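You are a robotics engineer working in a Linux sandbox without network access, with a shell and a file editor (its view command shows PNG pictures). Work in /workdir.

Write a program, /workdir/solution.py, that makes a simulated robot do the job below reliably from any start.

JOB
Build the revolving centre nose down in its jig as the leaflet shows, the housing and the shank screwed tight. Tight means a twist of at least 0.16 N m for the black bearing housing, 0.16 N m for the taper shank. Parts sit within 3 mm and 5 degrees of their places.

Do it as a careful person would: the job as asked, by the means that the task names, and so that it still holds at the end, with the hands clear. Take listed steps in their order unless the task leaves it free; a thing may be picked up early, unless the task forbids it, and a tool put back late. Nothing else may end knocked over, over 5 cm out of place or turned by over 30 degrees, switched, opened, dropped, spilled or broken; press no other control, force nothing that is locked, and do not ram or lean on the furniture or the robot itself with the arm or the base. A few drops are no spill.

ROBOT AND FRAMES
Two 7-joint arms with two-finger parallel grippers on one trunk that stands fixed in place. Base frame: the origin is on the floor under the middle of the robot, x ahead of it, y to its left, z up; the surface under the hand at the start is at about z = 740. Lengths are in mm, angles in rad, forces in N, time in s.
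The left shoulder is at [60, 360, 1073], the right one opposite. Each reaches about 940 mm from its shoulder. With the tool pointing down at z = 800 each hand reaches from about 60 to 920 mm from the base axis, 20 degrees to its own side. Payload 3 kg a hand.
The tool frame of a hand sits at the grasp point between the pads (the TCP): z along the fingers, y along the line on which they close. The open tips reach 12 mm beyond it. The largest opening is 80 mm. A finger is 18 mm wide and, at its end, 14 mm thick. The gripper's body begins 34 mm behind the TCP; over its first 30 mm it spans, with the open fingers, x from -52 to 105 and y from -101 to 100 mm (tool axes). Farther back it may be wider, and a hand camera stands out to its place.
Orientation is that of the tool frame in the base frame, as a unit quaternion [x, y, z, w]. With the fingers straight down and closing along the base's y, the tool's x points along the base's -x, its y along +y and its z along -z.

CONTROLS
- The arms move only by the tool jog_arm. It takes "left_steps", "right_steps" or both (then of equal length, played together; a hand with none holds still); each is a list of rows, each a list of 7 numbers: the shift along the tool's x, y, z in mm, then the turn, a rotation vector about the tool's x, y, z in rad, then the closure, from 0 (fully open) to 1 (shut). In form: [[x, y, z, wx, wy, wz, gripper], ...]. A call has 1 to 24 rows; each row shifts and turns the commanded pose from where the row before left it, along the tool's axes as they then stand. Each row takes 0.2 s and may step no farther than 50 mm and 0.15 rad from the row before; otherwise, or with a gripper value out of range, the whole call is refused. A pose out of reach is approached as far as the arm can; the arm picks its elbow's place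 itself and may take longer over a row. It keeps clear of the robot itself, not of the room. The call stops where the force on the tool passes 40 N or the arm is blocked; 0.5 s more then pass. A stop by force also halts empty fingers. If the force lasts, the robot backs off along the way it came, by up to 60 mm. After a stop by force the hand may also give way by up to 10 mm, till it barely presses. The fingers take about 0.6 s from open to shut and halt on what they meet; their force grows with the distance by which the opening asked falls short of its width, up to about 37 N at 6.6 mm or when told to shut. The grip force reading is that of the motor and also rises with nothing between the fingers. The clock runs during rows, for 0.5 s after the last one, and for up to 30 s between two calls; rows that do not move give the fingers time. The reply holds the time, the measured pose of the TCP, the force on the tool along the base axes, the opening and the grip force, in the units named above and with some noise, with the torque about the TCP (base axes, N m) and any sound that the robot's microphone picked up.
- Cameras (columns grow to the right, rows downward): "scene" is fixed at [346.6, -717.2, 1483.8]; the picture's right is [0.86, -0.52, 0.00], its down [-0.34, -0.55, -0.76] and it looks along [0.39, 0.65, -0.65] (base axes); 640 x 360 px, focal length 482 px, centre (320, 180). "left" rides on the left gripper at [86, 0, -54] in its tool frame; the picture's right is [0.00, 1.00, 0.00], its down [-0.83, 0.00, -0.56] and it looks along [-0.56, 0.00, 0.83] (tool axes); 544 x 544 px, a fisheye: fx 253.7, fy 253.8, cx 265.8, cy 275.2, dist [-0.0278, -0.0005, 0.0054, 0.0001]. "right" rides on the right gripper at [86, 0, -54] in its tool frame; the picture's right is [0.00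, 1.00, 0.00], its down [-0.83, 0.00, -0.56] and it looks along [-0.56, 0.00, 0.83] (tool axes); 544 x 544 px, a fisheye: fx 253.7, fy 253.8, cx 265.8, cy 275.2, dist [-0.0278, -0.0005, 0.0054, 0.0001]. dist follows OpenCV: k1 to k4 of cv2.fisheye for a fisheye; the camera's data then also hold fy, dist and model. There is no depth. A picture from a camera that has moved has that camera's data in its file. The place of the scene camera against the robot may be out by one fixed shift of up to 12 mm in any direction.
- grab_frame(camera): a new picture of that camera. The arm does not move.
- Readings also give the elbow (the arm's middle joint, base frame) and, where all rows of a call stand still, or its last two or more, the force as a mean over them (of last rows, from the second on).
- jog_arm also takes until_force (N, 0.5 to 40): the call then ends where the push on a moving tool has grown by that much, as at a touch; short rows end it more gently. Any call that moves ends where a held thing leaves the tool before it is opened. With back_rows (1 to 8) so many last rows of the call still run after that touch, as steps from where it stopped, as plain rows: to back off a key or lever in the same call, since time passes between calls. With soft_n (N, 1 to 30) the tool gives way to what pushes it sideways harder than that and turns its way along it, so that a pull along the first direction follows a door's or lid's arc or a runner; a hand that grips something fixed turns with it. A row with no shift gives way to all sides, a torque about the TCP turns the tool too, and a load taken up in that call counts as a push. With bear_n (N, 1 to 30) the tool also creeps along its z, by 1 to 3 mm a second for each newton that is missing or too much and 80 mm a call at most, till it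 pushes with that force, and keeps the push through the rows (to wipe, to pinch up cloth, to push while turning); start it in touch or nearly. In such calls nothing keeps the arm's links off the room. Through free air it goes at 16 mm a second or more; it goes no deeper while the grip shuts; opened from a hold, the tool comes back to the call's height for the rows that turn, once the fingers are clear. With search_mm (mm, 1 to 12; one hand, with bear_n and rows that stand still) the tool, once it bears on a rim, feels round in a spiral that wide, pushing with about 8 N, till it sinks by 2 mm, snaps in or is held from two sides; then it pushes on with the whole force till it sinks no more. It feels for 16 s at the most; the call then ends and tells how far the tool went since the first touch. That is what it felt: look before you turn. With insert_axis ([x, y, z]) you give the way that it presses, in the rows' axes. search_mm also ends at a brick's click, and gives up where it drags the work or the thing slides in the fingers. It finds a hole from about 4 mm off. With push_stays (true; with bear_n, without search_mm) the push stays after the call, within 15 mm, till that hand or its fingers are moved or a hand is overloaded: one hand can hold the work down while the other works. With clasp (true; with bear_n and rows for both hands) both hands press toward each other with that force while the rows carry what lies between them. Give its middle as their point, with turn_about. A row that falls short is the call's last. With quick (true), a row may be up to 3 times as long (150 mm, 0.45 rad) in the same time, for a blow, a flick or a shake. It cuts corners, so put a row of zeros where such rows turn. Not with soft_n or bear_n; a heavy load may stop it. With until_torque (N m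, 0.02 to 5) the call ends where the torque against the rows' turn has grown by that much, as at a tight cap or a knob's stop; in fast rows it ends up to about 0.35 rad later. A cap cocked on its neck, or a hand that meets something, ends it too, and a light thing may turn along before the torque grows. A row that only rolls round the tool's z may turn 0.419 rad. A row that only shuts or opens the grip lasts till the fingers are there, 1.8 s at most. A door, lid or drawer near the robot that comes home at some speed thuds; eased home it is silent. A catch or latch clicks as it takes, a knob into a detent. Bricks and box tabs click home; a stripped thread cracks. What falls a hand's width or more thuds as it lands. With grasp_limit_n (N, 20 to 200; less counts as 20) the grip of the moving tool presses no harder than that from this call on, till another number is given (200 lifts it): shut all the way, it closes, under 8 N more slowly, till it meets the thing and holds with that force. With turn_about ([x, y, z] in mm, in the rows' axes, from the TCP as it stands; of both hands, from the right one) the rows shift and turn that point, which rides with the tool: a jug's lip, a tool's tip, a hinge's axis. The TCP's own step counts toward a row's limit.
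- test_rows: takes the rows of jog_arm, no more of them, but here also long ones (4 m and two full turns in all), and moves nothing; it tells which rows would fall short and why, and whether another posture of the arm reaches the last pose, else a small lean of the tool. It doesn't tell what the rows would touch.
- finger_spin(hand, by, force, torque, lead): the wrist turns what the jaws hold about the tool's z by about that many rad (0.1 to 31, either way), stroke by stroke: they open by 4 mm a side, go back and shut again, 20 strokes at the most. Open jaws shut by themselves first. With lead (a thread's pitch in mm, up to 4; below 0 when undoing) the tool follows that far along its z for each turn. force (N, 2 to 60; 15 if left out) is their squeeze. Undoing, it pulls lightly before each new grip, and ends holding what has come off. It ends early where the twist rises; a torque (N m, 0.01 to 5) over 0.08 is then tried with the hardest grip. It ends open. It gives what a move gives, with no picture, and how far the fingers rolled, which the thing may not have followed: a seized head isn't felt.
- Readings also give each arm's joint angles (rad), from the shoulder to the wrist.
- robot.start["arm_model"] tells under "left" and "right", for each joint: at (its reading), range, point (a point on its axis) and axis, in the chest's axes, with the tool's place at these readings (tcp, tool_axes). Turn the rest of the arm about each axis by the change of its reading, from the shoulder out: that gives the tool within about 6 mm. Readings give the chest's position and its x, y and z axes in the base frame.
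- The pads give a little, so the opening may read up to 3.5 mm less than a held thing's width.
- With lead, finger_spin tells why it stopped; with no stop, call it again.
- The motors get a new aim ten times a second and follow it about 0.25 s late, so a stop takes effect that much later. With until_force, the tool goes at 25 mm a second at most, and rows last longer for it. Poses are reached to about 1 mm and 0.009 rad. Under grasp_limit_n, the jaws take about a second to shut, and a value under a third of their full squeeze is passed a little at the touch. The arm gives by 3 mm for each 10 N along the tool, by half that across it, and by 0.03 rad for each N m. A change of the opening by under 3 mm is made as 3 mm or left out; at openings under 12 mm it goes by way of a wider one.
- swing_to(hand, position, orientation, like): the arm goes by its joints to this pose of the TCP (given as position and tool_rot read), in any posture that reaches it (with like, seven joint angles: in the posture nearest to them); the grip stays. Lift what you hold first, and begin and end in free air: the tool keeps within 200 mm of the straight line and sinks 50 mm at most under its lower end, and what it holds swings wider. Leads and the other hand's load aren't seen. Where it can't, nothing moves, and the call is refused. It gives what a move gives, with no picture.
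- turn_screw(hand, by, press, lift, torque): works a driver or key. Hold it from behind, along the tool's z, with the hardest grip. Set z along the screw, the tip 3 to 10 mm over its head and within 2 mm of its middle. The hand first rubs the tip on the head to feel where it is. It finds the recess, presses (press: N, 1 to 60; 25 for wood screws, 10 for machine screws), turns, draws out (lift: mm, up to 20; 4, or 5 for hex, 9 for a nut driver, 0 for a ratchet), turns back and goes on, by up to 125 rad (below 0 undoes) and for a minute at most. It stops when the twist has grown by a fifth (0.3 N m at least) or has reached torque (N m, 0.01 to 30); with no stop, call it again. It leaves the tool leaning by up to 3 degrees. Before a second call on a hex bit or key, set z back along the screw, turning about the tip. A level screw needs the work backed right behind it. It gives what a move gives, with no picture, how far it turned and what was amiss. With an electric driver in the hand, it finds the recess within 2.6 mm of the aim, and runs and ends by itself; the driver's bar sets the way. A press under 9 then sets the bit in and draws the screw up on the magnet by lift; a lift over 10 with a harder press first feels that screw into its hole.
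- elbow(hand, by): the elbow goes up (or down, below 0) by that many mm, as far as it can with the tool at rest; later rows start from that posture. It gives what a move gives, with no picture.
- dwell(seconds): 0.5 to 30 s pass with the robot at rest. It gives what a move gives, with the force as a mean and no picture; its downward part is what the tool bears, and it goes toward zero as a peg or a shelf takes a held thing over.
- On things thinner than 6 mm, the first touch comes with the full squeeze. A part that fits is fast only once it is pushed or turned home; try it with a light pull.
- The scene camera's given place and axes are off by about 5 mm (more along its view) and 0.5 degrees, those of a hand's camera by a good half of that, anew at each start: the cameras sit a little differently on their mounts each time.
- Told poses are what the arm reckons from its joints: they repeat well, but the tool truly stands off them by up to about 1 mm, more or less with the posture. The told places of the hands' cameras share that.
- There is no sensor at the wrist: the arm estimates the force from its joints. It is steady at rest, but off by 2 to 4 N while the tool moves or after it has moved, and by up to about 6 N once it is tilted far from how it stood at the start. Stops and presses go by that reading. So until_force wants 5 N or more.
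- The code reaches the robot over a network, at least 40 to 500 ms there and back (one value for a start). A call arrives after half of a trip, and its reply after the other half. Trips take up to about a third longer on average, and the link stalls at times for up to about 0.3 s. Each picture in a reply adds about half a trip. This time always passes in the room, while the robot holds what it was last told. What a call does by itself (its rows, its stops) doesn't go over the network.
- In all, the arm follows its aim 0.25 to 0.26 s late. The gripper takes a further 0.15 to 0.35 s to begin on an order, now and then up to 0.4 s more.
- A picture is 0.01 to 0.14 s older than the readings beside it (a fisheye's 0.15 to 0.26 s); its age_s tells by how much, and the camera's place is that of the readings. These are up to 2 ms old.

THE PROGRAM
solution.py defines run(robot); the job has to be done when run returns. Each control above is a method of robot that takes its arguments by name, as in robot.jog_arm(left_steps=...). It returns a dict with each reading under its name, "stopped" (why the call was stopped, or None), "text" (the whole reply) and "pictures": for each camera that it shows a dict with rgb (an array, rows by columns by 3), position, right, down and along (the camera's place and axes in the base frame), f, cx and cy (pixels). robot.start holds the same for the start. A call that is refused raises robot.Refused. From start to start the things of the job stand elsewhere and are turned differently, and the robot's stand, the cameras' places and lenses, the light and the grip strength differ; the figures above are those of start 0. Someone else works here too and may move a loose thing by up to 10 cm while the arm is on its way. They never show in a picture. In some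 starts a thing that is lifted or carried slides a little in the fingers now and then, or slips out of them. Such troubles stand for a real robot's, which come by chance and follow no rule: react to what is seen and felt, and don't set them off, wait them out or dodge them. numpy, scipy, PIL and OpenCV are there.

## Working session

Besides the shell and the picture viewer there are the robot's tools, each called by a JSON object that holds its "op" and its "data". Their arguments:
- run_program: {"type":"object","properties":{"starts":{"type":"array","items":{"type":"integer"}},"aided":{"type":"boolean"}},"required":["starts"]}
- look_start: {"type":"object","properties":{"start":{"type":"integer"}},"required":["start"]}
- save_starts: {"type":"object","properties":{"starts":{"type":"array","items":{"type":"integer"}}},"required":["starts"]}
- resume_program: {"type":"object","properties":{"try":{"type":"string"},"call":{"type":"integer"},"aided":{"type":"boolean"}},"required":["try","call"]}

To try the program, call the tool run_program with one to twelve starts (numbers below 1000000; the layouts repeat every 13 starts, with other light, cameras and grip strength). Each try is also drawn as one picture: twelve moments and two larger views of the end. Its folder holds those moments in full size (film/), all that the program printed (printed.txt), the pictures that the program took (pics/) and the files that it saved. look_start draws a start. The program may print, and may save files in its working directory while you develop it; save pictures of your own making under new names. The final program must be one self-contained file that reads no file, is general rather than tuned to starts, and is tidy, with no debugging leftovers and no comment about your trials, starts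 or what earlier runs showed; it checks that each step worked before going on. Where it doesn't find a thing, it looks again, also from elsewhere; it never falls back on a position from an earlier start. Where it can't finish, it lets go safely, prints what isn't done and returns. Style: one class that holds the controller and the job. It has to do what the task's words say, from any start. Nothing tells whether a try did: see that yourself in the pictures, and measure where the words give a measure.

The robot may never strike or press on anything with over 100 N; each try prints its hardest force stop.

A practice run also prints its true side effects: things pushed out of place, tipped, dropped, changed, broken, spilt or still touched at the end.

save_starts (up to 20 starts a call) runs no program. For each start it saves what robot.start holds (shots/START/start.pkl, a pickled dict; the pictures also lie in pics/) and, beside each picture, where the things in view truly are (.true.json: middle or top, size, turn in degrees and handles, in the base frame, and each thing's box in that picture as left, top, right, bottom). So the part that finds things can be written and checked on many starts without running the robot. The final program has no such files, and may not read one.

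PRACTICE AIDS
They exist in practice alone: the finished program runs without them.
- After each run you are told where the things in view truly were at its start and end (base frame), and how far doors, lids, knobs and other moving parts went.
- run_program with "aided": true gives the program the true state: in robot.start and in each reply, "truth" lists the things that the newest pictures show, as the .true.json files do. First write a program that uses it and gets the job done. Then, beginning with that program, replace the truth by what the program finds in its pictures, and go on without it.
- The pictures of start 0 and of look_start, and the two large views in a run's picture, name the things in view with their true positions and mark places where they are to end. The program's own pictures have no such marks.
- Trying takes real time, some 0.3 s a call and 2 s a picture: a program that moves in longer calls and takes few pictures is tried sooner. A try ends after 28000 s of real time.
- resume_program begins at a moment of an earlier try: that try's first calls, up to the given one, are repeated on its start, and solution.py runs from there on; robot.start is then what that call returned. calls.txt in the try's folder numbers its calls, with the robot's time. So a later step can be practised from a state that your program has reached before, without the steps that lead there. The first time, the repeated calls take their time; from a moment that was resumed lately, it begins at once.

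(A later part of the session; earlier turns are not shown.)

View /workdir/tmp/scenes.png

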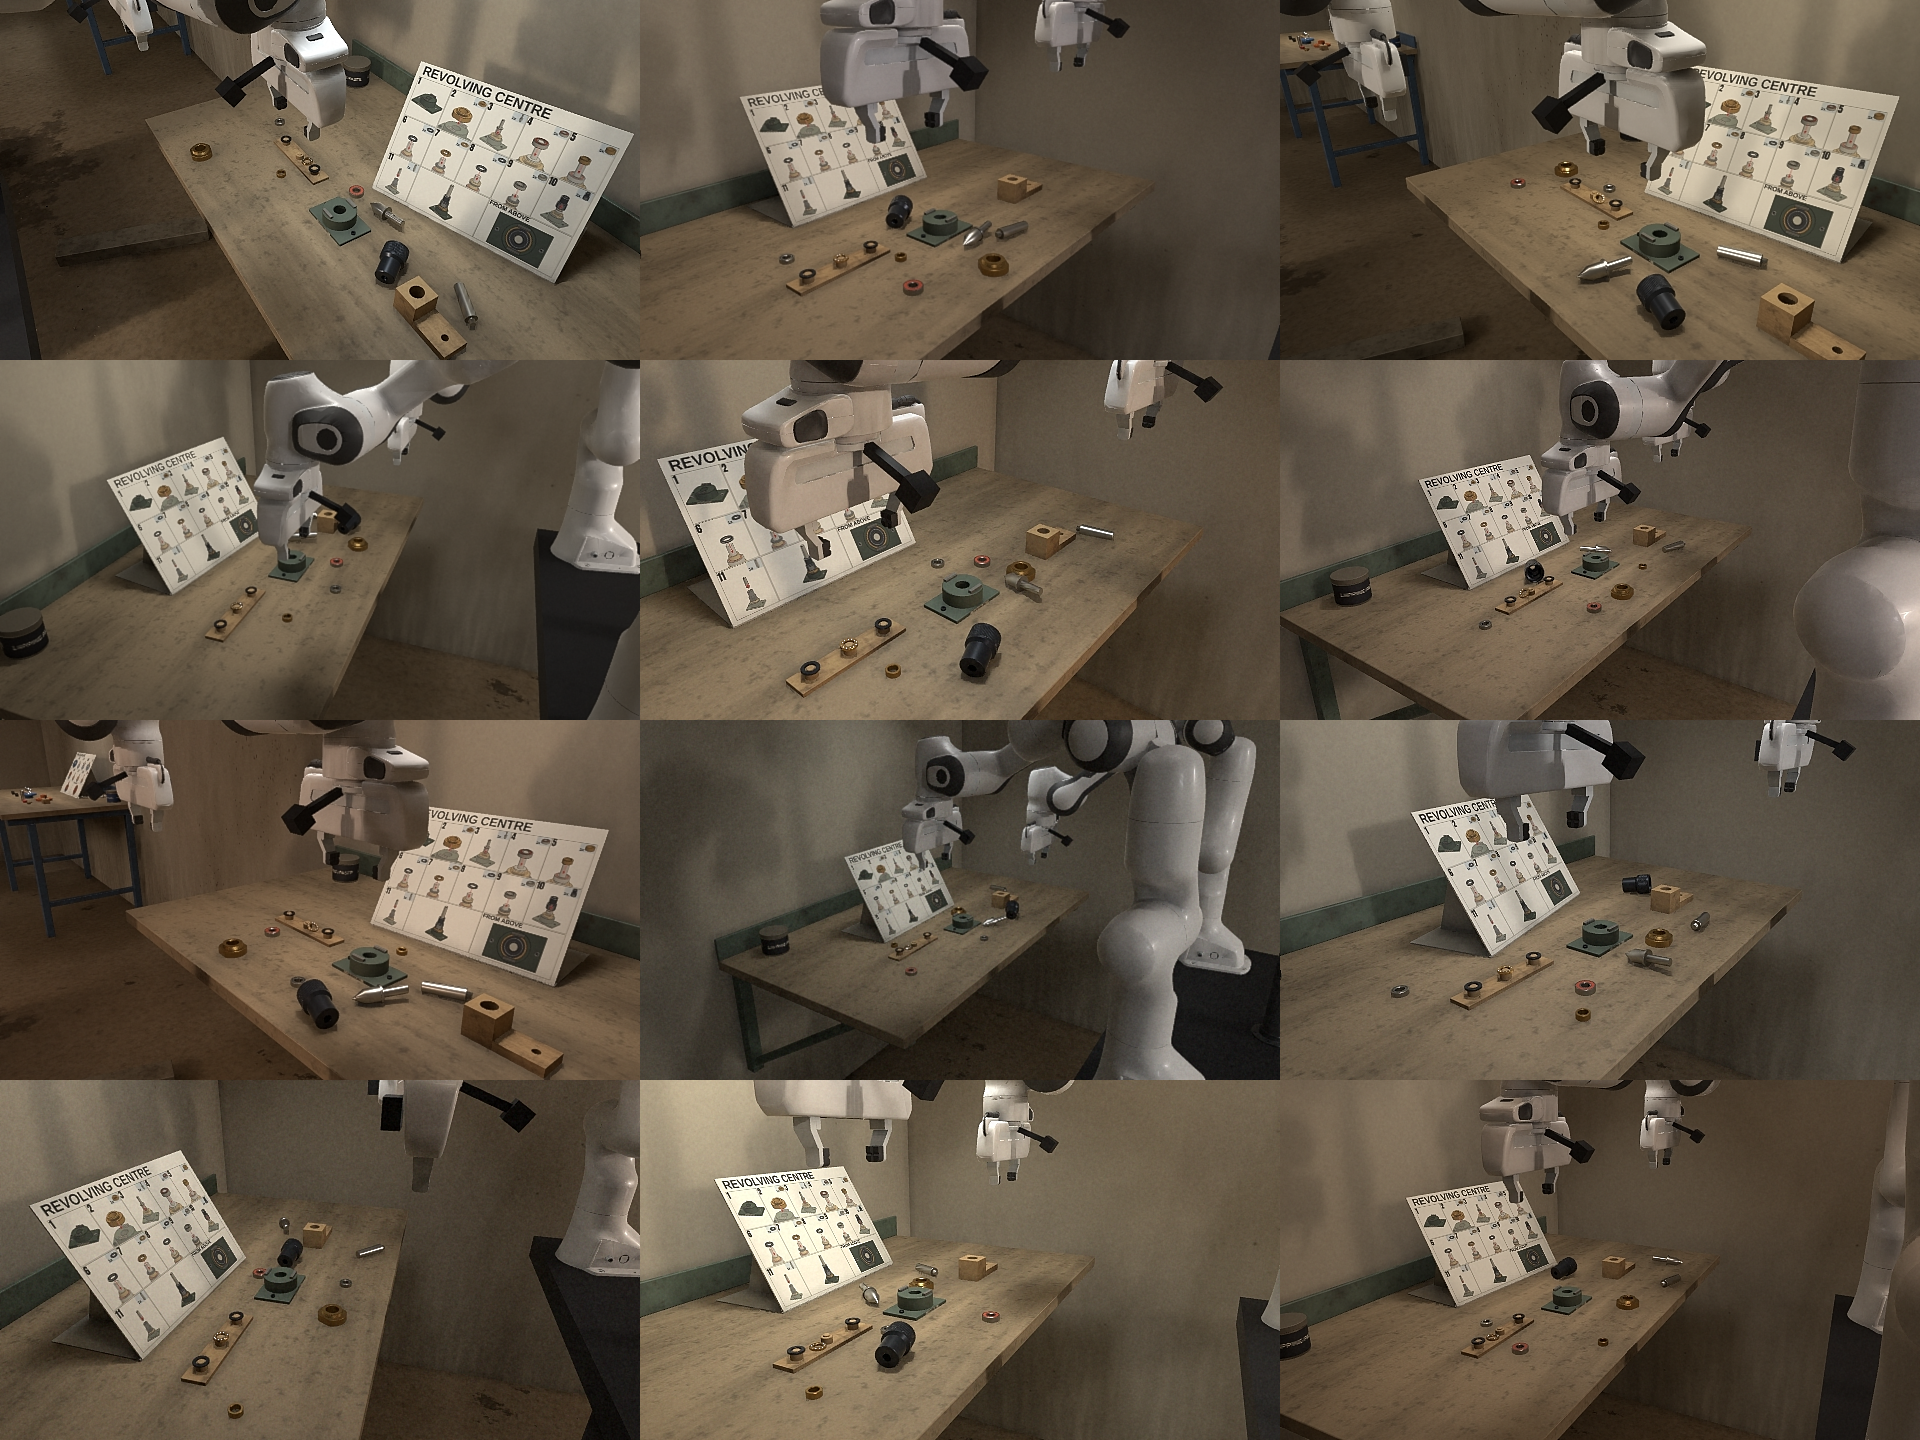

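View /workdir/tmp/rights.png

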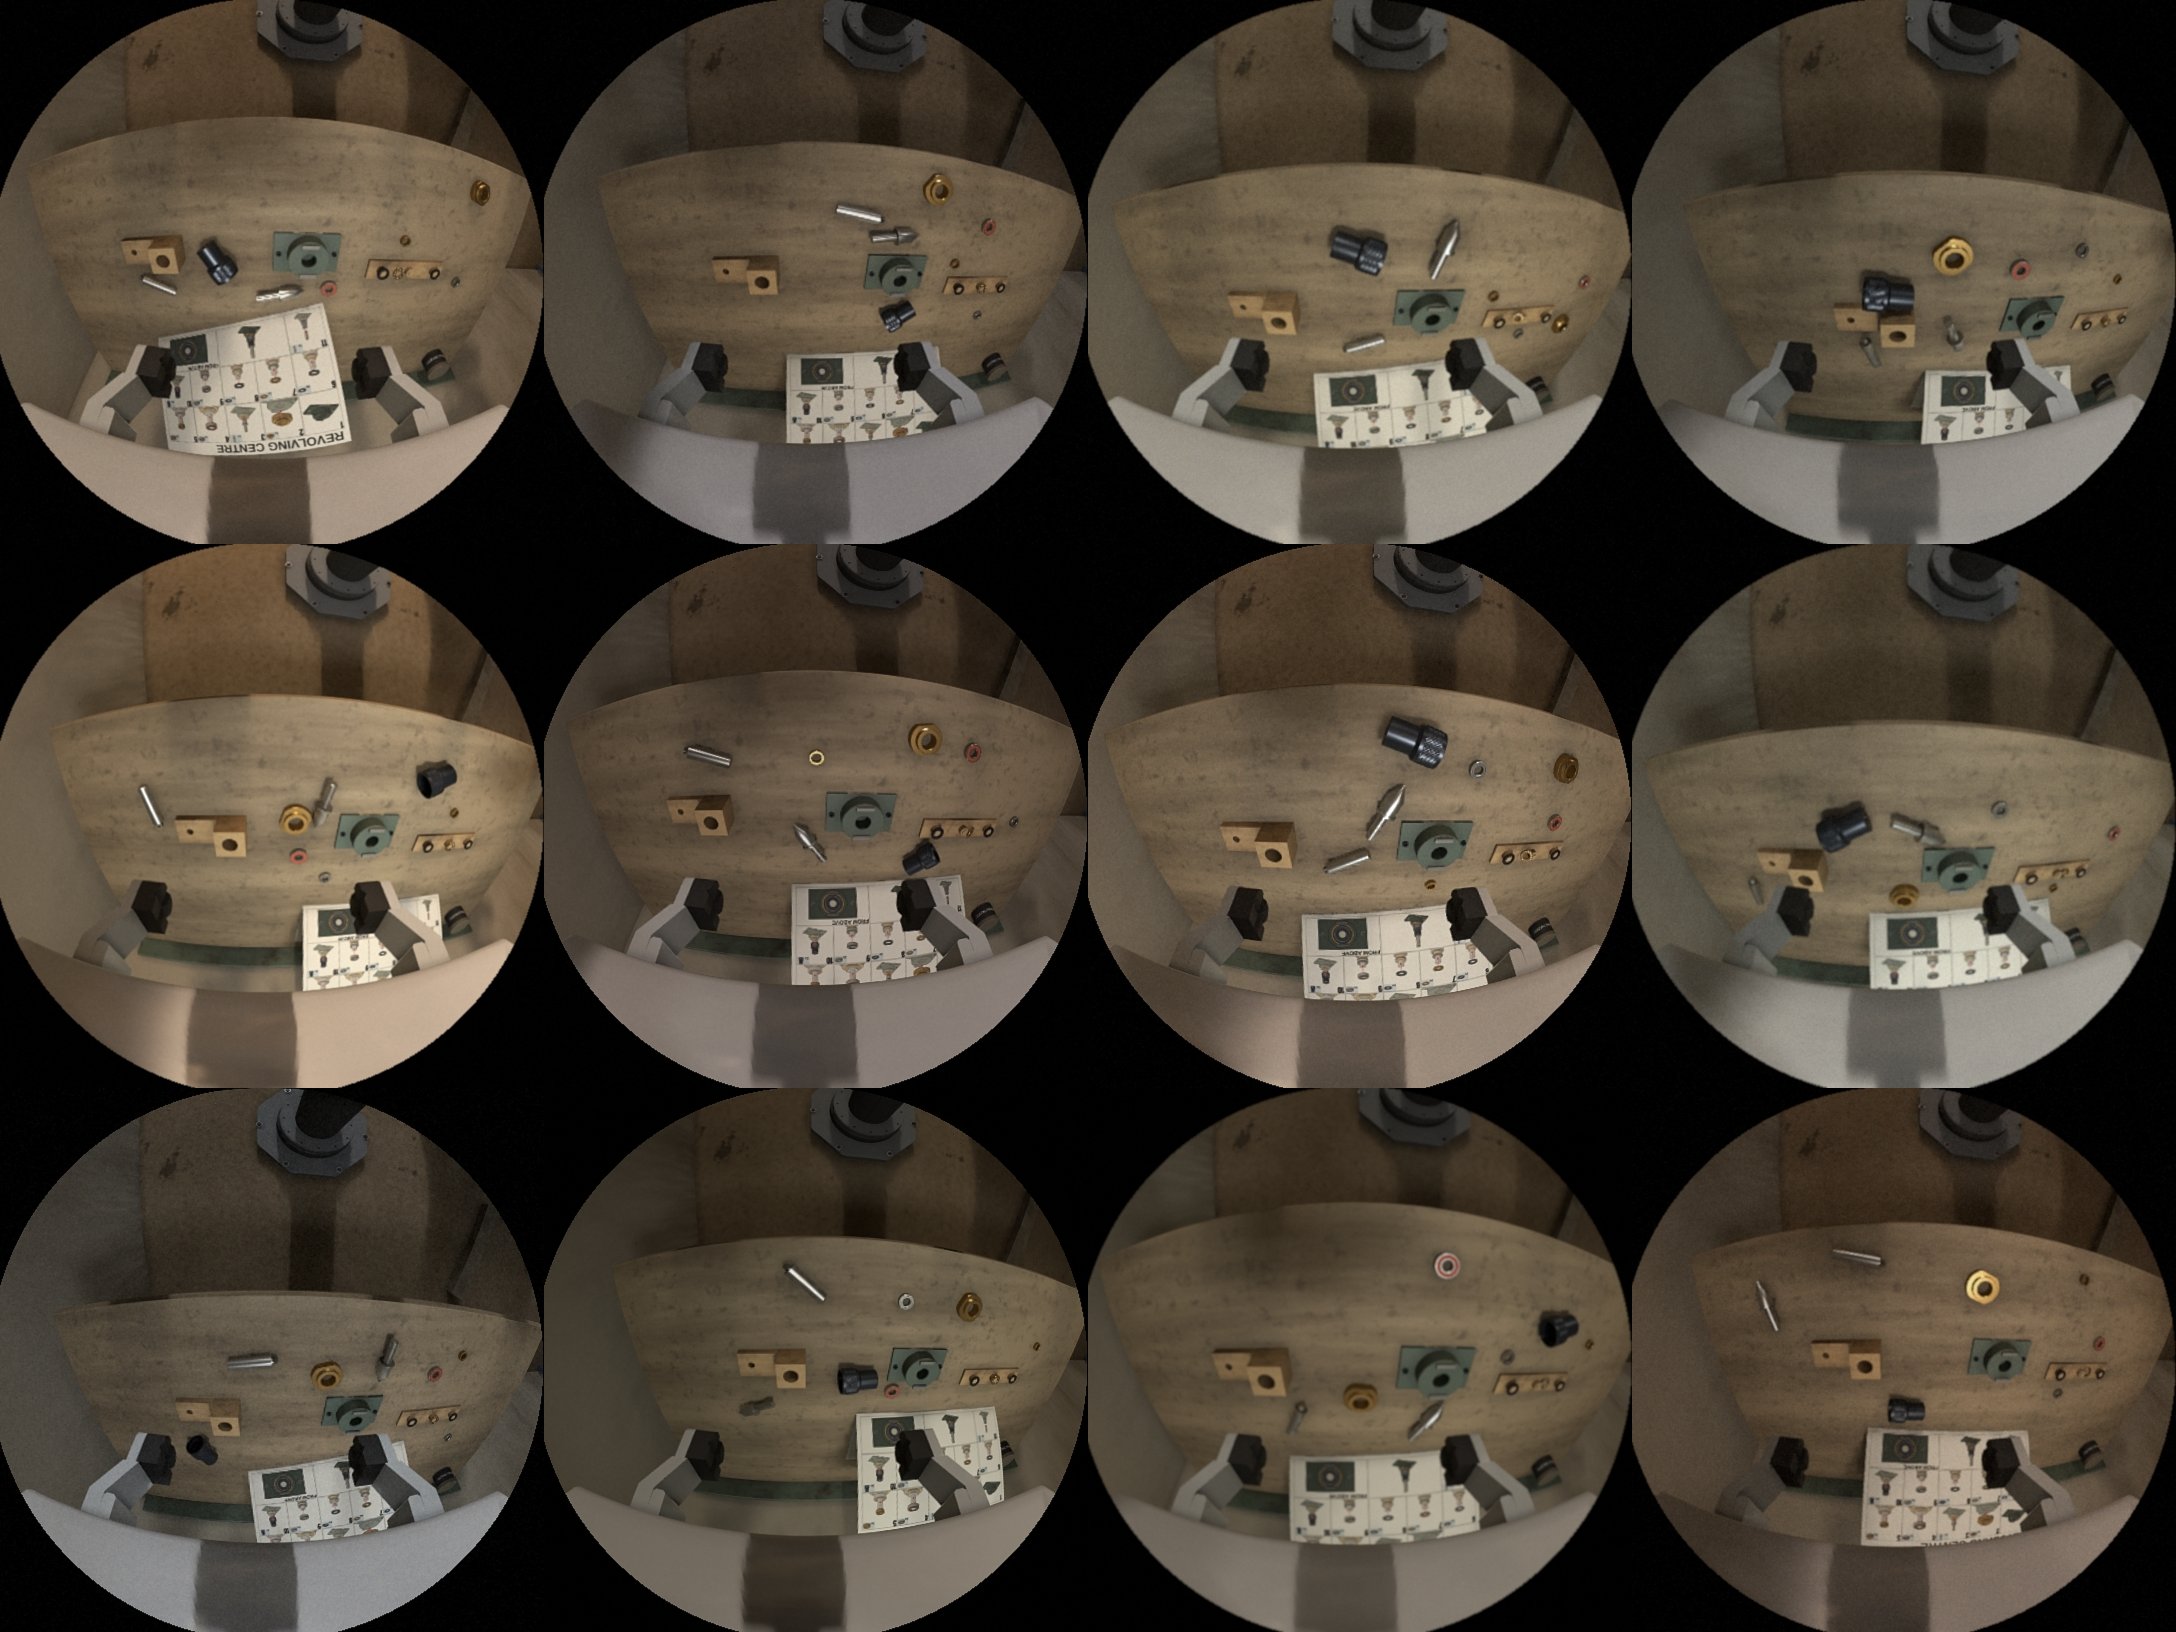

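```bash
cd /workdir; cat > tmp/cam.py <<'E'
import json,cv2,numpy as np
class Cam:
    def __init__(s,d,rgb=None):
        s.p=np.array(d['position'],float); s.R=np.array([d['right'],d['down'],d['along']],float).T
        u,_,vt=np.linalg.svd(s.R); s.R=u@vt
        s.f=d['f']; s.fy=d.get('fy',d['f']); s.cx=d['cx']; s.cy=d['cy']; s.k=d.get('dist'); s.img=rgb
    def proj(s,P):
        q=(np.asarray(P,float)-s.p)@s.R
        if s.k is None: return np.stack([s.f*q[...,0]/q[...,2]+s.cx,s.fy*q[...,1]/q[...,2]+s.cy],-1)
        r=np.hypot(q[...,0],q[...,1])+1e-12; t=np.arctan2(r,q[...,2]); k=s.k
        td=t*(1+k[0]*t**2+k[1]*t**4+k[2]*t**6+k[3]*t**8)
        return np.stack([s.f*td*q[...,0]/r+s.cx,s.fy*td*q[...,1]/r+s.cy],-1)
    def ray(s,uv):
        uv=np.asarray(uv,float); x=(uv[...,0]-s.cx)/s.f; y=(uv[...,1]-s.cy)/s.fy
        if s.k is None: d=np.stack([x,y,np.ones_like(x)],-1)
        else:
            td=np.hypot(x,y)+1e-12; t=td.copy(); k=s.k
            for _ in range(10): t=td/(1+k[0]*t**2+k[1]*t**4+k[2]*t**6+k[3]*t**8)
            d=np.stack([np.sin(t)*x/td,np.sin(t)*y/td,np.cos(t)],-1)
        d=d@s.R.T
        return d/np.linalg.norm(d,axis=-1,keepdims=True)
    def onz(s,uv,z):
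        d=s.ray(uv); return s.p+d*((z-s.p[2])/d[...,2])[...,None]
    def plane(s,o,ex,ey,w,h,res):
        a,b=np.meshgrid((np.arange(int(w/res))+.5)*res,(np.arange(int(h/res))+.5)*res)
        P=np.asarray(o,float)+a[...,None]*np.asarray(ex,float)+b[...,None]*np.asarray(ey,float)
        uv=s.proj(P).astype(np.float32)
        return cv2.remap(s.img,uv[...,0],uv[...,1],cv2.INTER_CUBIC)
def load(path):
    path=path[:-4] if path.endswith('.png') else path
    return Cam(json.load(open(path+'.json')),cv2.imread(path+'.png'))
def tri(cs,uvs):
    A=np.zeros((3,3));b=np.zeros(3)
    for c,uv in zip(cs,uvs):
        d=c.ray(uv);M=np.eye(3)-np.outer(d,d);A+=M;b+=M@c.p
    return np.linalg.solve(A,b)
E
cd tmp; python3 -c "
from cam import *
s=load('../shots/0/pics/000_scene');r=load('../shots/0/pics/000_right')
print(tri([s,r],[(373,187),(332,304)]),tri([s,r],[(557,283),(159,338)]),tri([s,r],[(421,62),(352,441)]),tri([s,r],[(633,133),(167,456)]))
print('jig',r.onz((310,261),770),s.onz((340,209),770))
print('block',tri([s,r],[(416,292),(163,262)]),tri([s,r],[(445,338),(134,252)]))
"

```

```text
[906.60033542 -40.11059293 728.31402274] [1017.86230253 -464.61256131  750.05422157] [1012.37597207  -26.8686897  1015.40852593] [1139.1929901  -417.69845771 1023.30765414]
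jig [ 775.12097272 -109.41438554  770.        ] [ 768.04833085 -102.42510997  770.        ]
block [ 755.71068214 -366.2982413   797.29728247] [ 756.62214427 -445.52984616  759.81420989]
```

```bash
cd /workdir; cat > tmp/base.py <<'E'
import numpy as np, time, json, pickle
from scipy.spatial.transform import Rotation as Rot
import cv2
DOWN=np.array([[-1,0,0],[0,1,0],[0,0,-1.]])
def Rz(a): return Rot.from_rotvec([0,0,a]).as_matrix()
def Ry(a): return Rot.from_rotvec([0,a,0]).as_matrix()
def Rx(a): return Rot.from_rotvec([a,0,0]).as_matrix()
class B:
    def __init__(s,robot):
        s.r=robot; s.st=dict(robot.start); s.g={'left':0,'right':0}; s.n=0
        for h in s.g:
            if s.st[h+'_grip_force']>5: s.g[h]=1
            else: s.g[h]=float(np.clip(1-s.st[h+'_finger_gap']/80,0,1))
    def call(s,name,verbose=False,**k):
        t=time.time()
        o=getattr(s.r,name)(**k)
        s.st.update({a:b for a,b in o.items() if b is not None or a=='stopped'})
        if verbose: print(name,'%.2fs'%(time.time()-t),list(o.get('pictures',{})),'\n',o['text'])
        elif o.get('stopped'): print(name,'STOPPED',o['stopped'])
        return o
    def pose(s,h): return np.array(s.st[h+'_position'],float),Rot.from_quat(s.st[h+'_tool_rot']).as_matrix()
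    def rows(s,h,p,R=None,step=40,astep=.14,g=None):
        p0,R0=s.pose(h); R=R0 if R is None else R; p=np.array(p,float)
        w=Rot.from_matrix(R0.T@R).as_rotvec()
        n=int(max(1,np.ceil(np.linalg.norm(p-p0)/step),np.ceil(np.linalg.norm(w)/astep)))
        if g is not None: s.g[h]=g
        out=[]
        for i in range(n):
            Ri=R0@Rot.from_rotvec(w*i/n).as_matrix()
            out.append([float(v) for v in (*(Ri.T@(p-p0)/n),*(w/n),s.g[h])])
        return out
    def move(s,h,p,R=None,step=40,astep=.14,g=None,**k):
        rows=s.rows(h,p,R,step,astep,g)
        for i in range(0,len(rows),24):
            o=s.call('jog_arm',**{h+'_steps':rows[i:i+24]},**k)
            if o['stopped']: break
        return o
    def still(s,h,n=1,g=None,**k):
        if g is not None: s.g[h]=g
        return s.call('jog_arm',**{h+'_steps':[[0,0,0,0,0,0,s.g[h]]]*n},**k)
    def swing(s,h,p,R,**k):
        try: return s.call('swing_to',hand=h,position=[float(v) for v in p],orientation=[float(v) for v in Rot.from_matrix(R).as_quat()],**k)
        except s.r.Refused as e: print('refused',e)
    def snap(s,c,name=None):
        o=s.call('grab_frame',camera=c); p=o['pictures'][c]
        name=name or 'x%02d_%s'%(s.n,c); s.n+=1
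        cv2.imwrite(name+'.png',np.asarray(p['rgb'])[...,::-1])
        json.dump({k:(v.tolist() if hasattr(v,'tolist') else v) for k,v in p.items() if k!='rgb'},open(name+'.json','w'))
        return o
    def show(s,h,tag=''):
        print(tag,'t',s.st['t'],*[(k,s.st[h+'_'+k]) for k in('position','tool_rot','force','ft_torque','finger_gap','grip_force','joint angles')])
E
cat tmp/base.py > solution.py; cat >> solution.py <<'E'
def campose(target,along,dist):
    a=np.array(along,float);a/=np.linalg.norm(a)
    y=np.cross([0,0,1.],a);y/=np.linalg.norm(y); d=np.cross(a,y)
    C=np.array([[0,1,0],[-.827,0,-.562],[-.562,0,.827]]).T
    R=np.array([y,d,a]).T@np.linalg.inv(C); R=Rot.from_matrix(R).as_matrix()
    return np.array(target)-a*dist-R@[86,0,-54],R
def run(robot):
    b=B(robot)
    print([a for a in dir(robot) if not a.startswith('_')])
    o=b.move('right',[760,-105,900],DOWN,verbose=True)
    print(o.keys())
    b.snap('right')
    b.move('right',[800,-105,820],DOWN); b.snap('right')
    b.move('right',[790,-400,850],DOWN); b.snap('right')
    b.move('right',[800,-274,830],DOWN); b.snap('right')
    b.move('right',[850,-411,830],DOWN); b.snap('right')
    b.move('right',[860,-155,830],DOWN); b.move('right',[860,-155,800],DOWN);b.snap('right')
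    b.move('right',[780,-200,950],DOWN)
    b.move('left',[820,120,810],DOWN); b.snap('left')
    b.move('left',[625,271,800],DOWN); b.snap('left')
    b.move('left',[525,350,1000],DOWN)
    c=np.array([1019,-237,879.]); ex=np.array([.28,-.96,0]); up=np.array([.385,.11,.915]); n=np.cross(up,ex)
    if n[0]<0:n=-n
    for u,v,dn in[(-130,70,0),(0,70,0),(130,70,0),(130,0,0),(0,0,0),(-130,0,0),(-130,-80,.35),(0,-80,.35),(130,-80,.35)]:
        p,R=campose(c+ex*u+up*v,n+[0,0,-dn-.1],155)
        b.move('right',p,R); b.show('right',p.round()); b.snap('right')
E
```

```text
(no output)
```

{"op": "run_program", "data": {"starts": [0], "aided": true}}

```text
start 0: the program ran to its end; ended at 30 s after 37 calls; force stops 0; side effects: none; picture: runs/003_start0/film.png
truly, at the start (base frame, mm): bronze nose ring middle [605.0, 271.0, 751.0], turned -101.0 degrees; pointed spindle middle [860.0, -155.0, 756.0], turned -170.0 degrees; large ball bearing middle [852.0, -56.0, 745.0], turned 168.0 degrees; bronze spacer middle [737.0, 92.0, 745.0], turned 121.0 degrees; black thrust washer middle [805.0, 190.0, 762.0], turned -90.0 degrees; ball cage middle [811.0, 95.0, 750.0], turned -86.0 degrees; black thrust washer middle [805.0, 50.0, 762.0], turned -90.0 degrees; small ball bearing middle [840.0, 292.0, 744.0], turned -153.0 degrees; black bearing housing middle [778.0, -274.0, 764.0], turned -147.0 degrees; taper shank middle [841.0, -411.0, 751.0], turned 62.0 degrees
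truly, at the end (base frame, mm): bronze nose ring middle [605.0, 271.0, 751.0], turned -101.0 degrees; pointed spindle middle [860.0, -155.0, 756.0], turned -170.0 degrees; large ball bearing middle [852.0, -56.0, 745.0], turned 168.0 degrees; bronze spacer middle [737.0, 92.0, 745.0], turned 121.0 degrees; black thrust washer middle [805.0, 190.0, 762.0], turned -90.0 degrees; ball cage middle [811.0, 95.0, 750.0], turned -86.0 degrees; black thrust washer middle [805.0, 50.0, 762.0], turned -90.0 degrees; small ball bearing middle [840.0, 292.0, 744.0], turned -153.0 degrees; black bearing housing middle [778.0, -274.0, 764.0], turned -147.0 degrees; taper shank middle [841.0, -411.0, 751.0], turned 62.0 degrees; leaflet middle [1046.0, -234.0, 873.0], turned -72.0 degrees
 ('position', [887.6, -152.4, 983.2]) ('tool_rot', [-0.079, 0.988, 0.021, 0.13]) ('force', [0.1, -0.3, -1.1]) ('ft_torque', [0.04, -0.04, -0.03]) ('finger_gap', 79.9) ('grip_force', 0.1) ('joint angles', [0.23, 1.201, 0.058, 0.456, -0.059, 1.22, 0.099])
[1013. -239. 1009.] t 23.2 ('position', [887.9, -153.5, 983.5]) ('tool_rot', [-0.078, 0.988, 0.021, 0.132]) ('force', [0.4, -0.6, -1.2]) ('ft_torque', [0.16, 0.07, -0.08]) ('finger_gap', 79.9) ('grip_force', 0.1) ('joint angles', [0.232, 1.237, 0.056, 0.389, -0.058, 1.248, 0.094])
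[1049. -364. 1009.] t 24.3 ('position', [891.7, -162.0, 984.1]) ('tool_rot', [-0.082, 0.987, 0.021, 0.135]) ('force', [2.1, -2.0, -0.6]) ('ft_torque', [0.28, 0.28, 0.02]) ('finger_gap', 79.9) ('grip_force', 0.2) ('joint angles', [0.222, 1.173, 0.04, 0.506, -0.038, 1.187, 0.075])
[1022. -372.  945.] t 25.1 ('position', [896.5, -171.7, 981.8]) ('tool_rot', [-0.082, 0.986, 0.023, 0.141]) ('force', [2.0, -1.6, -2.0]) ('ft_torque', [0.19, 0.22, -0.01]) ('finger_gap', 79.9) ('grip_force', 0.0) ('joint angles', [0.211, 1.168, 0.026, 0.527, -0.021, 1.159, 0.059])
[ 986. -247.  945.] t 26.0 ('position', [901.5, -179.1, 978.4]) ('tool_rot', [-0.09, 0.985, 0.021, 0.149]) ('force', [2.0, -0.2, -2.2]) ('ft_torque', [0.07, 0.15, -0.04]) ('finger_gap', 79.9) ('grip_force', 0.1) ('joint angles', [0.204, 1.213, 0.021, 0.459, -0.014, 1.168, 0.03])
[ 949. -122.  945.] t 26.9 ('position', [903.1, -176.9, 977.2]) ('tool_rot', [-0.09, 0.984, 0.025, 0.153]) ('force', [0.8, -0.8, -1.9]) ('ft_torque', [0.14, 0.05, 0.0]) ('finger_gap', 79.9) ('grip_force', 0.1) ('joint angles', [0.204, 1.215, 0.024, 0.463, -0.01, 1.154, 0.031])
[ 935. -126.  878.] t 27.8 ('position', [902.6, -175.4, 973.4]) ('tool_rot', [-0.093, 0.984, 0.023, 0.151]) ('force', [1.3, -0.8, -2.1]) ('ft_torque', [0.25, 0.04, -0.01]) ('finger_gap', 79.9) ('grip_force', 0.1) ('joint angles', [0.208, 1.216, 0.023, 0.466, -0.012, 1.15, 0.028])
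[ 971. -251.  878.] t 28.6 ('position', [902.8, -176.1, 972.4]) ('tool_rot', [-0.093, 0.984, 0.024, 0.152]) ('force', [1.4, -0.9, -0.5]) ('ft_torque', [0.21, 0.16, -0.01]) ('finger_gap', 79.9) ('grip_force', 0.0) ('joint angles', [0.206, 1.229, 0.024, 0.449, -0.012, 1.157, 0.026])
[1008. -376.  878.] t 29.5 ('position', [903.9, -181.0, 970.5]) ('tool_rot', [-0.093, 0.984, 0.024, 0.151]) ('force', [2.5, -0.5, -0.8]) ('ft_torque', [0.11, 0.29, -0.03]) ('finger_gap', 79.9) ('grip_force', 0.1) ('joint angles', [0.201, 1.229, 0.024, 0.452, -0.01, 1.152, 0.019])
```

```bash
cd /workdir/runs/003_start0; ls . pics film; head -c 5000 printed.txt; head -c 2500 calls.txt
```

```text
.:
calls.txt
film
film.png
pics
printed.txt
solution.py
x00_right.json
x00_right.png
x01_right.json
x01_right.png
x02_right.json
x02_right.png
x03_right.json
x03_right.png
x04_right.json
x04_right.png
x05_right.json
x05_right.png
x06_left.json
x06_left.png
x07_left.json
x07_left.png
x08_right.json
x08_right.png
x09_right.json
x09_right.png
x10_right.json
x10_right.png
x11_right.json
x11_right.png
x12_right.json
x12_right.png
x13_right.json
x13_right.png
x14_right.json
x14_right.png
x15_right.json
x15_right.png
x16_right.json
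x16_right.png

film:
00_0s.png
01_6s.png
02_6s.png
03_12s.png
04_12s.png
05_19s.png
06_19s.png
07_24s.png
08_24s.png
09_29s.png
10_29s.png
11_30s.png

pics:
000_left.json
000_left.png
000_right.json
000_right.png
000_scene.json
000_scene.png
002_right.json
002_right.png
004_right.json
004_right.png
007_right.json
007_right.png
009_right.json
009_right.png
011_right.json
011_right.png
015_right.json
015_right.png
018_left.json
018_left.png
021_left.json
021_left.png
024_right.json
024_right.png
026_right.json
026_right.png
029_right.json
029_right.png
031_right.json
031_right.png
033_right.json
033_right.png
035_right.json
035_right.png
037_right.json
037_right.png
039_right.json
039_right.png
042_right.json
042_right.png
['Refused', 'start']
jog_arm 0.75s [] 
 t: 2.0
left_position: [525.6, 291.8, 1066.3]
left_tool_rot: [0.0, 1.0, 0.0, 0.0]
left_force: [0.1, 0.2, 0.7]
left_ft_torque: [0.06, 0.04, 0.02]
left_finger_gap: 79.9
left_grip_force: 0.1
left_joint angles: [0.037, -0.223, 0.105, 2.334, 0.026, 1.031, 0.124]
left_elbow: [69.1, 350.9, 1399.2]
right_position: [760.5, -105.2, 901.1]
right_tool_rot: [0.0, 1.0, -0.001, 0.0]
right_force: [1.0, -2.2, -0.5]
right_ft_torque: [0.23, 0.21, -0.07]
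right_finger_gap: 79.9
right_grip_force: 0.0
right_joint angles: [0.288, 0.808, 0.087, 1.299, -0.073, 1.038, 0.384]
right_elbow: [331.1, -272.2, 1232.1]
right joints allow a turn about the tool's z of: [1.92, -4.363]
chest position: [-0.3, 0.0, 1072.9]
chest axes: [[1.0, 0.0, 0.0002], [0.0, 1.0, 0.0001], [-0.0002, -0.0001, 1.0]]
dict_keys(['stopped', 'text', 't', 'left_position', 'left_tool_rot', 'left_force', 'left_ft_torque', 'left_finger_gap', 'left_grip_force', 'left_joint angles', 'left_elbow', 'right_position', 'right_tool_rot', 'right_force', 'right_ft_torque', 'right_finger_gap', 'right_grip_force', 'right_joint angles', 'right_elbow', "right joints allow a turn about the tool's z of", 'chest position', 'chest axes', 'truth', 'pictures'])
[ 976. -114. 1009.] t 22.4 ('position', [887.6, -152.4, 983.2]) ('tool_rot', [-0.079, 0.988, 0.021, 0.13]) ('force', [0.1, -0.3, -1.1]) ('ft_torque', [0.04, -0.04, -0.03]) ('finger_gap', 79.9) ('grip_force', 0.1) ('joint angles', [0.23, 1.201, 0.058, 0.456, -0.059, 1.22, 0.099])
[1013. -239. 1009.] t 23.2 ('position', [887.9, -153.5, 983.5]) ('tool_rot', [-0.078, 0.988, 0.021, 0.132]) ('force', [0.4, -0.6, -1.2]) ('ft_torque', [0.16, 0.07, -0.08]) ('finger_gap', 79.9) ('grip_force', 0.1) ('joint angles', [0.232, 1.237, 0.056, 0.389, -0.058, 1.248, 0.094])
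[1049. -364. 1009.] t 24.3 ('position', [891.7, -162.0, 984.1]) ('tool_rot', [-0.082, 0.987, 0.021, 0.135]) ('force', [2.1, -2.0, -0.6]) ('ft_torque', [0.28, 0.28, 0.02]) ('finger_gap', 79.9) ('grip_force', 0.2) ('joint angles', [0.222, 1.173, 0.04, 0.506, -0.038, 1.187, 0.075])
[1022. -372.  945.] t 25.1 ('position', [896.5, -171.7, 981.8]) ('tool_rot', [-0.082, 0.986, 0.023, 0.141]) ('force', [2.0, -1.6, -2.0]) ('ft_torque', [0.19, 0.22, -0.01]) ('finger_gap', 79.9) ('grip_force', 0.0) ('joint angles', [0.211, 1.168, 0.026, 0.527, -0.021, 1.159, 0.059])
[ 986. -247.  945.] t 26.0 ('position', [901.5, -179.1, 978.4]) ('tool_rot', [-0.09, 0.985, 0.021, 0.149]) ('force', [2.0, -0.2, -2.2]) ('ft_torque', [0.07, 0.15, -0.04]) ('finger_gap', 79.9) ('grip_force', 0.1) ('joint angles', [0.204, 1.213, 0.021, 0.459, -0.014, 1.168, 0.03])
[ 949. -122.  945.] t 26.9 ('position', [903.1, -176.9, 977.2]) ('tool_rot', [-0.09, 0.984, 0.025, 0.153]) ('force', [0.8, -0.8, -1.9]) ('ft_torque', [0.14, 0.05, 0.0]) ('finger_gap', 79.9) ('grip_force', 0.1) ('joint angles', [0.204, 1.215, 0.024, 0.463, -0.01, 1.154, 0.031])
[ 935. -126.  878.] t 27.8 ('position', [902.6, -175.4, 973.4]) ('tool_rot', [-0.093, 0.984, 0.023, 0.151]) ('force', [1.3, -0.8, -2.1]) ('ft_torque', [0.25, 0.04, -0.01]) ('finger_gap', 79.9) ('grip_force', 0.1) ('joint angles', [0.208, 1.216, 0.023, 0.466, -0.012, 1.15, 0.028])
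[ 971. -251.  878.] t 28.6 ('position', [902.8, -176.1, 972.4]) ('tool_rot', [-0.093, 0.984, 0.024, 0.152]) ('force', [1.4, -0.9, -0.5]) ('ft_torque', [0.21, 0.16, -0.01]) ('finger_gap', 79.9) ('grip_force', 0.0) ('joint angles', [0.206, 1.229, 0.024, 0.449, -0.012, 1.157, 0.026])
[1008. -376.  878.] t 29.5 ('position', [903.9, -181.0, 970.5]) ('tool_rot', [-0.093, 0.984, 0.024, 0.151]) ('force', [2.5, -0.5, -0.8]) ('ft_torque', [0.11, 0.29, -0.03]) ('finger_gap', 79.9) ('grip_force', 0.1) ('joint angles', [0.201, 1.229, 0.024, 0.452, -0.01, 1.152, 0.019])
1 2.0 s jog_arm
2 2.1 s grab_frame
3 3.4 s jog_arm
4 3.6 s grab_frame
5 5.8 s jog_arm
6 5.8 s grab_frame
7 7.2 s jog_arm
8 7.3 s grab_frame
9 8.7 s jog_arm
10 8.8 s grab_frame
11 10.6 s jog_arm
12 11.8 s jog_arm
13 11.8 s grab_frame
14 13.7 s jog_arm
15 16.7 s jog_arm
16 16.8 s grab_frame
17 18.9 s jog_arm
18 18.9 s grab_frame
19 20.7 s jog_arm
20 22.4 s jog_arm
21 22.4 s grab_frame
22 23.2 s jog_arm
23 23.4 s grab_frame
24 24.3 s jog_arm
25 24.4 s grab_frame
26 25.1 s jog_arm
27 25.2 s grab_frame
28 26.0 s jog_arm
29 26.1 s grab_frame
30 26.9 s jog_arm
31 26.9 s grab_frame
32 27.8 s jog_arm
33 27.8 s grab_frame
34 28.6 s jog_arm
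35 28.7 s grab_frame
36 29.5 s jog_arm
37 29.5 s grab_frame
```

View /workdir/runs/003_start0/film.png

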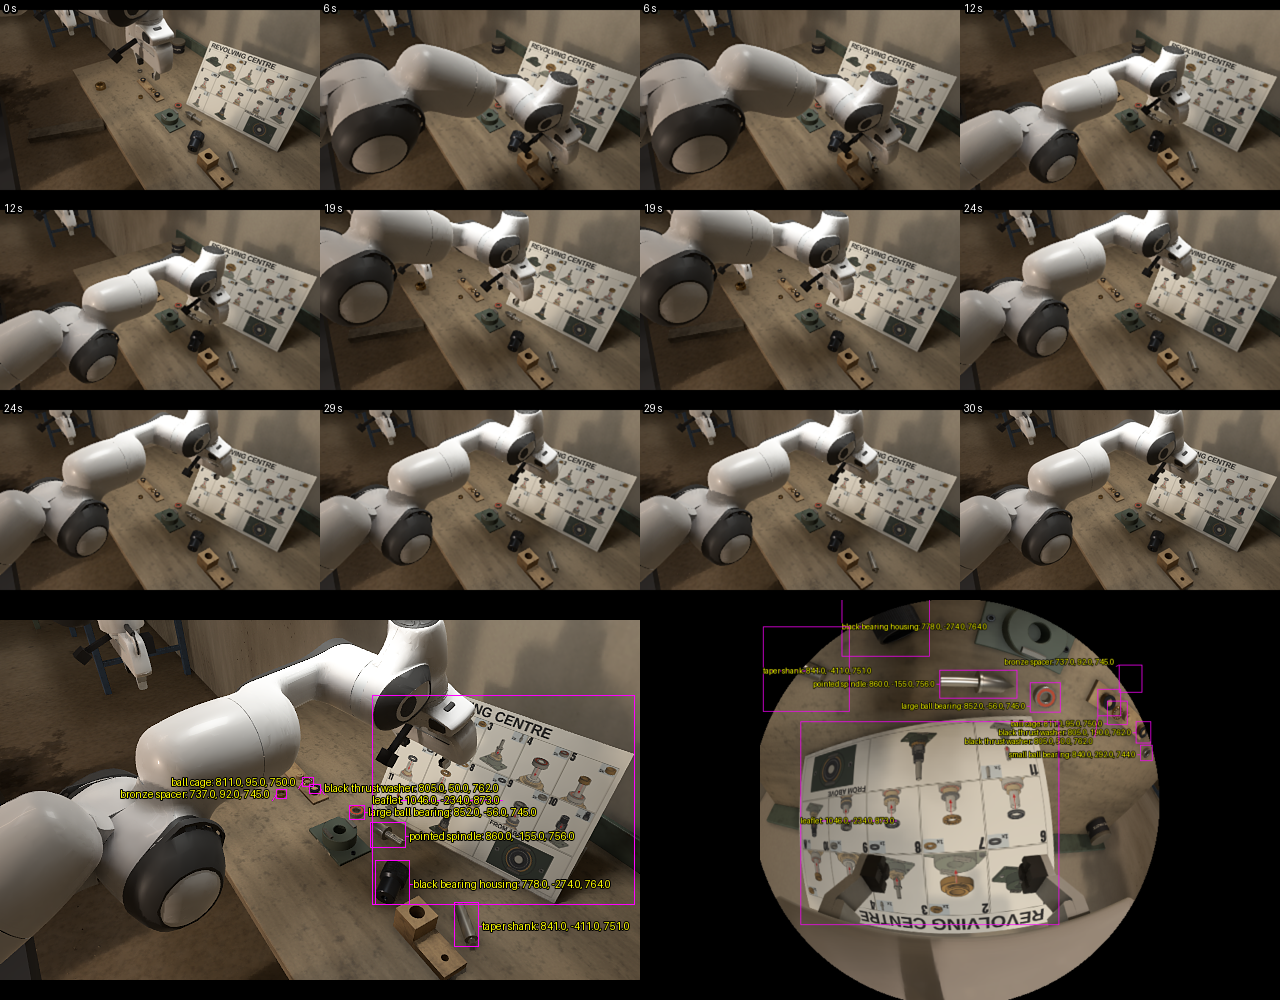

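```bash
cd /workdir; cat > tmp/mont.py <<'E'
import sys,cv2,numpy as np
out=sys.argv[1]; cols=int(sys.argv[2]); sc=float(sys.argv[3]); fs=sys.argv[4:]
crop=None
if ',' in fs[0]: crop=[int(v) for v in fs[0].split(',')]; fs=fs[1:]
ims=[]
for f in fs:
    im=cv2.imread(f)
    if crop: im=im[crop[1]:crop[3],crop[0]:crop[2]]
    im=cv2.resize(im,None,fx=sc,fy=sc,interpolation=cv2.INTER_CUBIC if sc>1 else cv2.INTER_AREA)
    im=(255*(im/255.)**.75).astype(np.uint8)
    cv2.putText(im,'/'.join(f.split('/')[-3:])[-34:],(4,14),0,.45,(0,255,255),1); ims.append(im)
H=max(i.shape[0] for i in ims);W=max(i.shape[1] for i in ims)
ims=[np.pad(i,((0,H-i.shape[0]),(0,W-i.shape[1]),(0,0))) for i in ims]
while len(ims)%cols: ims.append(ims[0]*0)
cv2.imwrite(out,np.vstack([np.hstack(ims[i:i+cols]) for i in range(0,len(ims),cols)]))
E
python3 tmp/mont.py tmp/a.png 2 2.4 70,100,470,440 runs/003_start0/x0[0-3]*.png;python3 tmp/mont.py tmp/b.png 2 2.4 70,100,470,440 runs/003_start0/x0[4-7]*.png
cd tmp; python3 -c "
from cam import *
c=load('../runs/003_start0/x16_right')
ex=np.array([.309,-.951,0]);up=np.array([.36,.117,.926])
o=np.array([1019,-243,879.])-ex*240+up*170
cv2.imwrite('c.png',c.plane(o,ex,-up,480,340,.25))
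"
```

```text
(no output)
```

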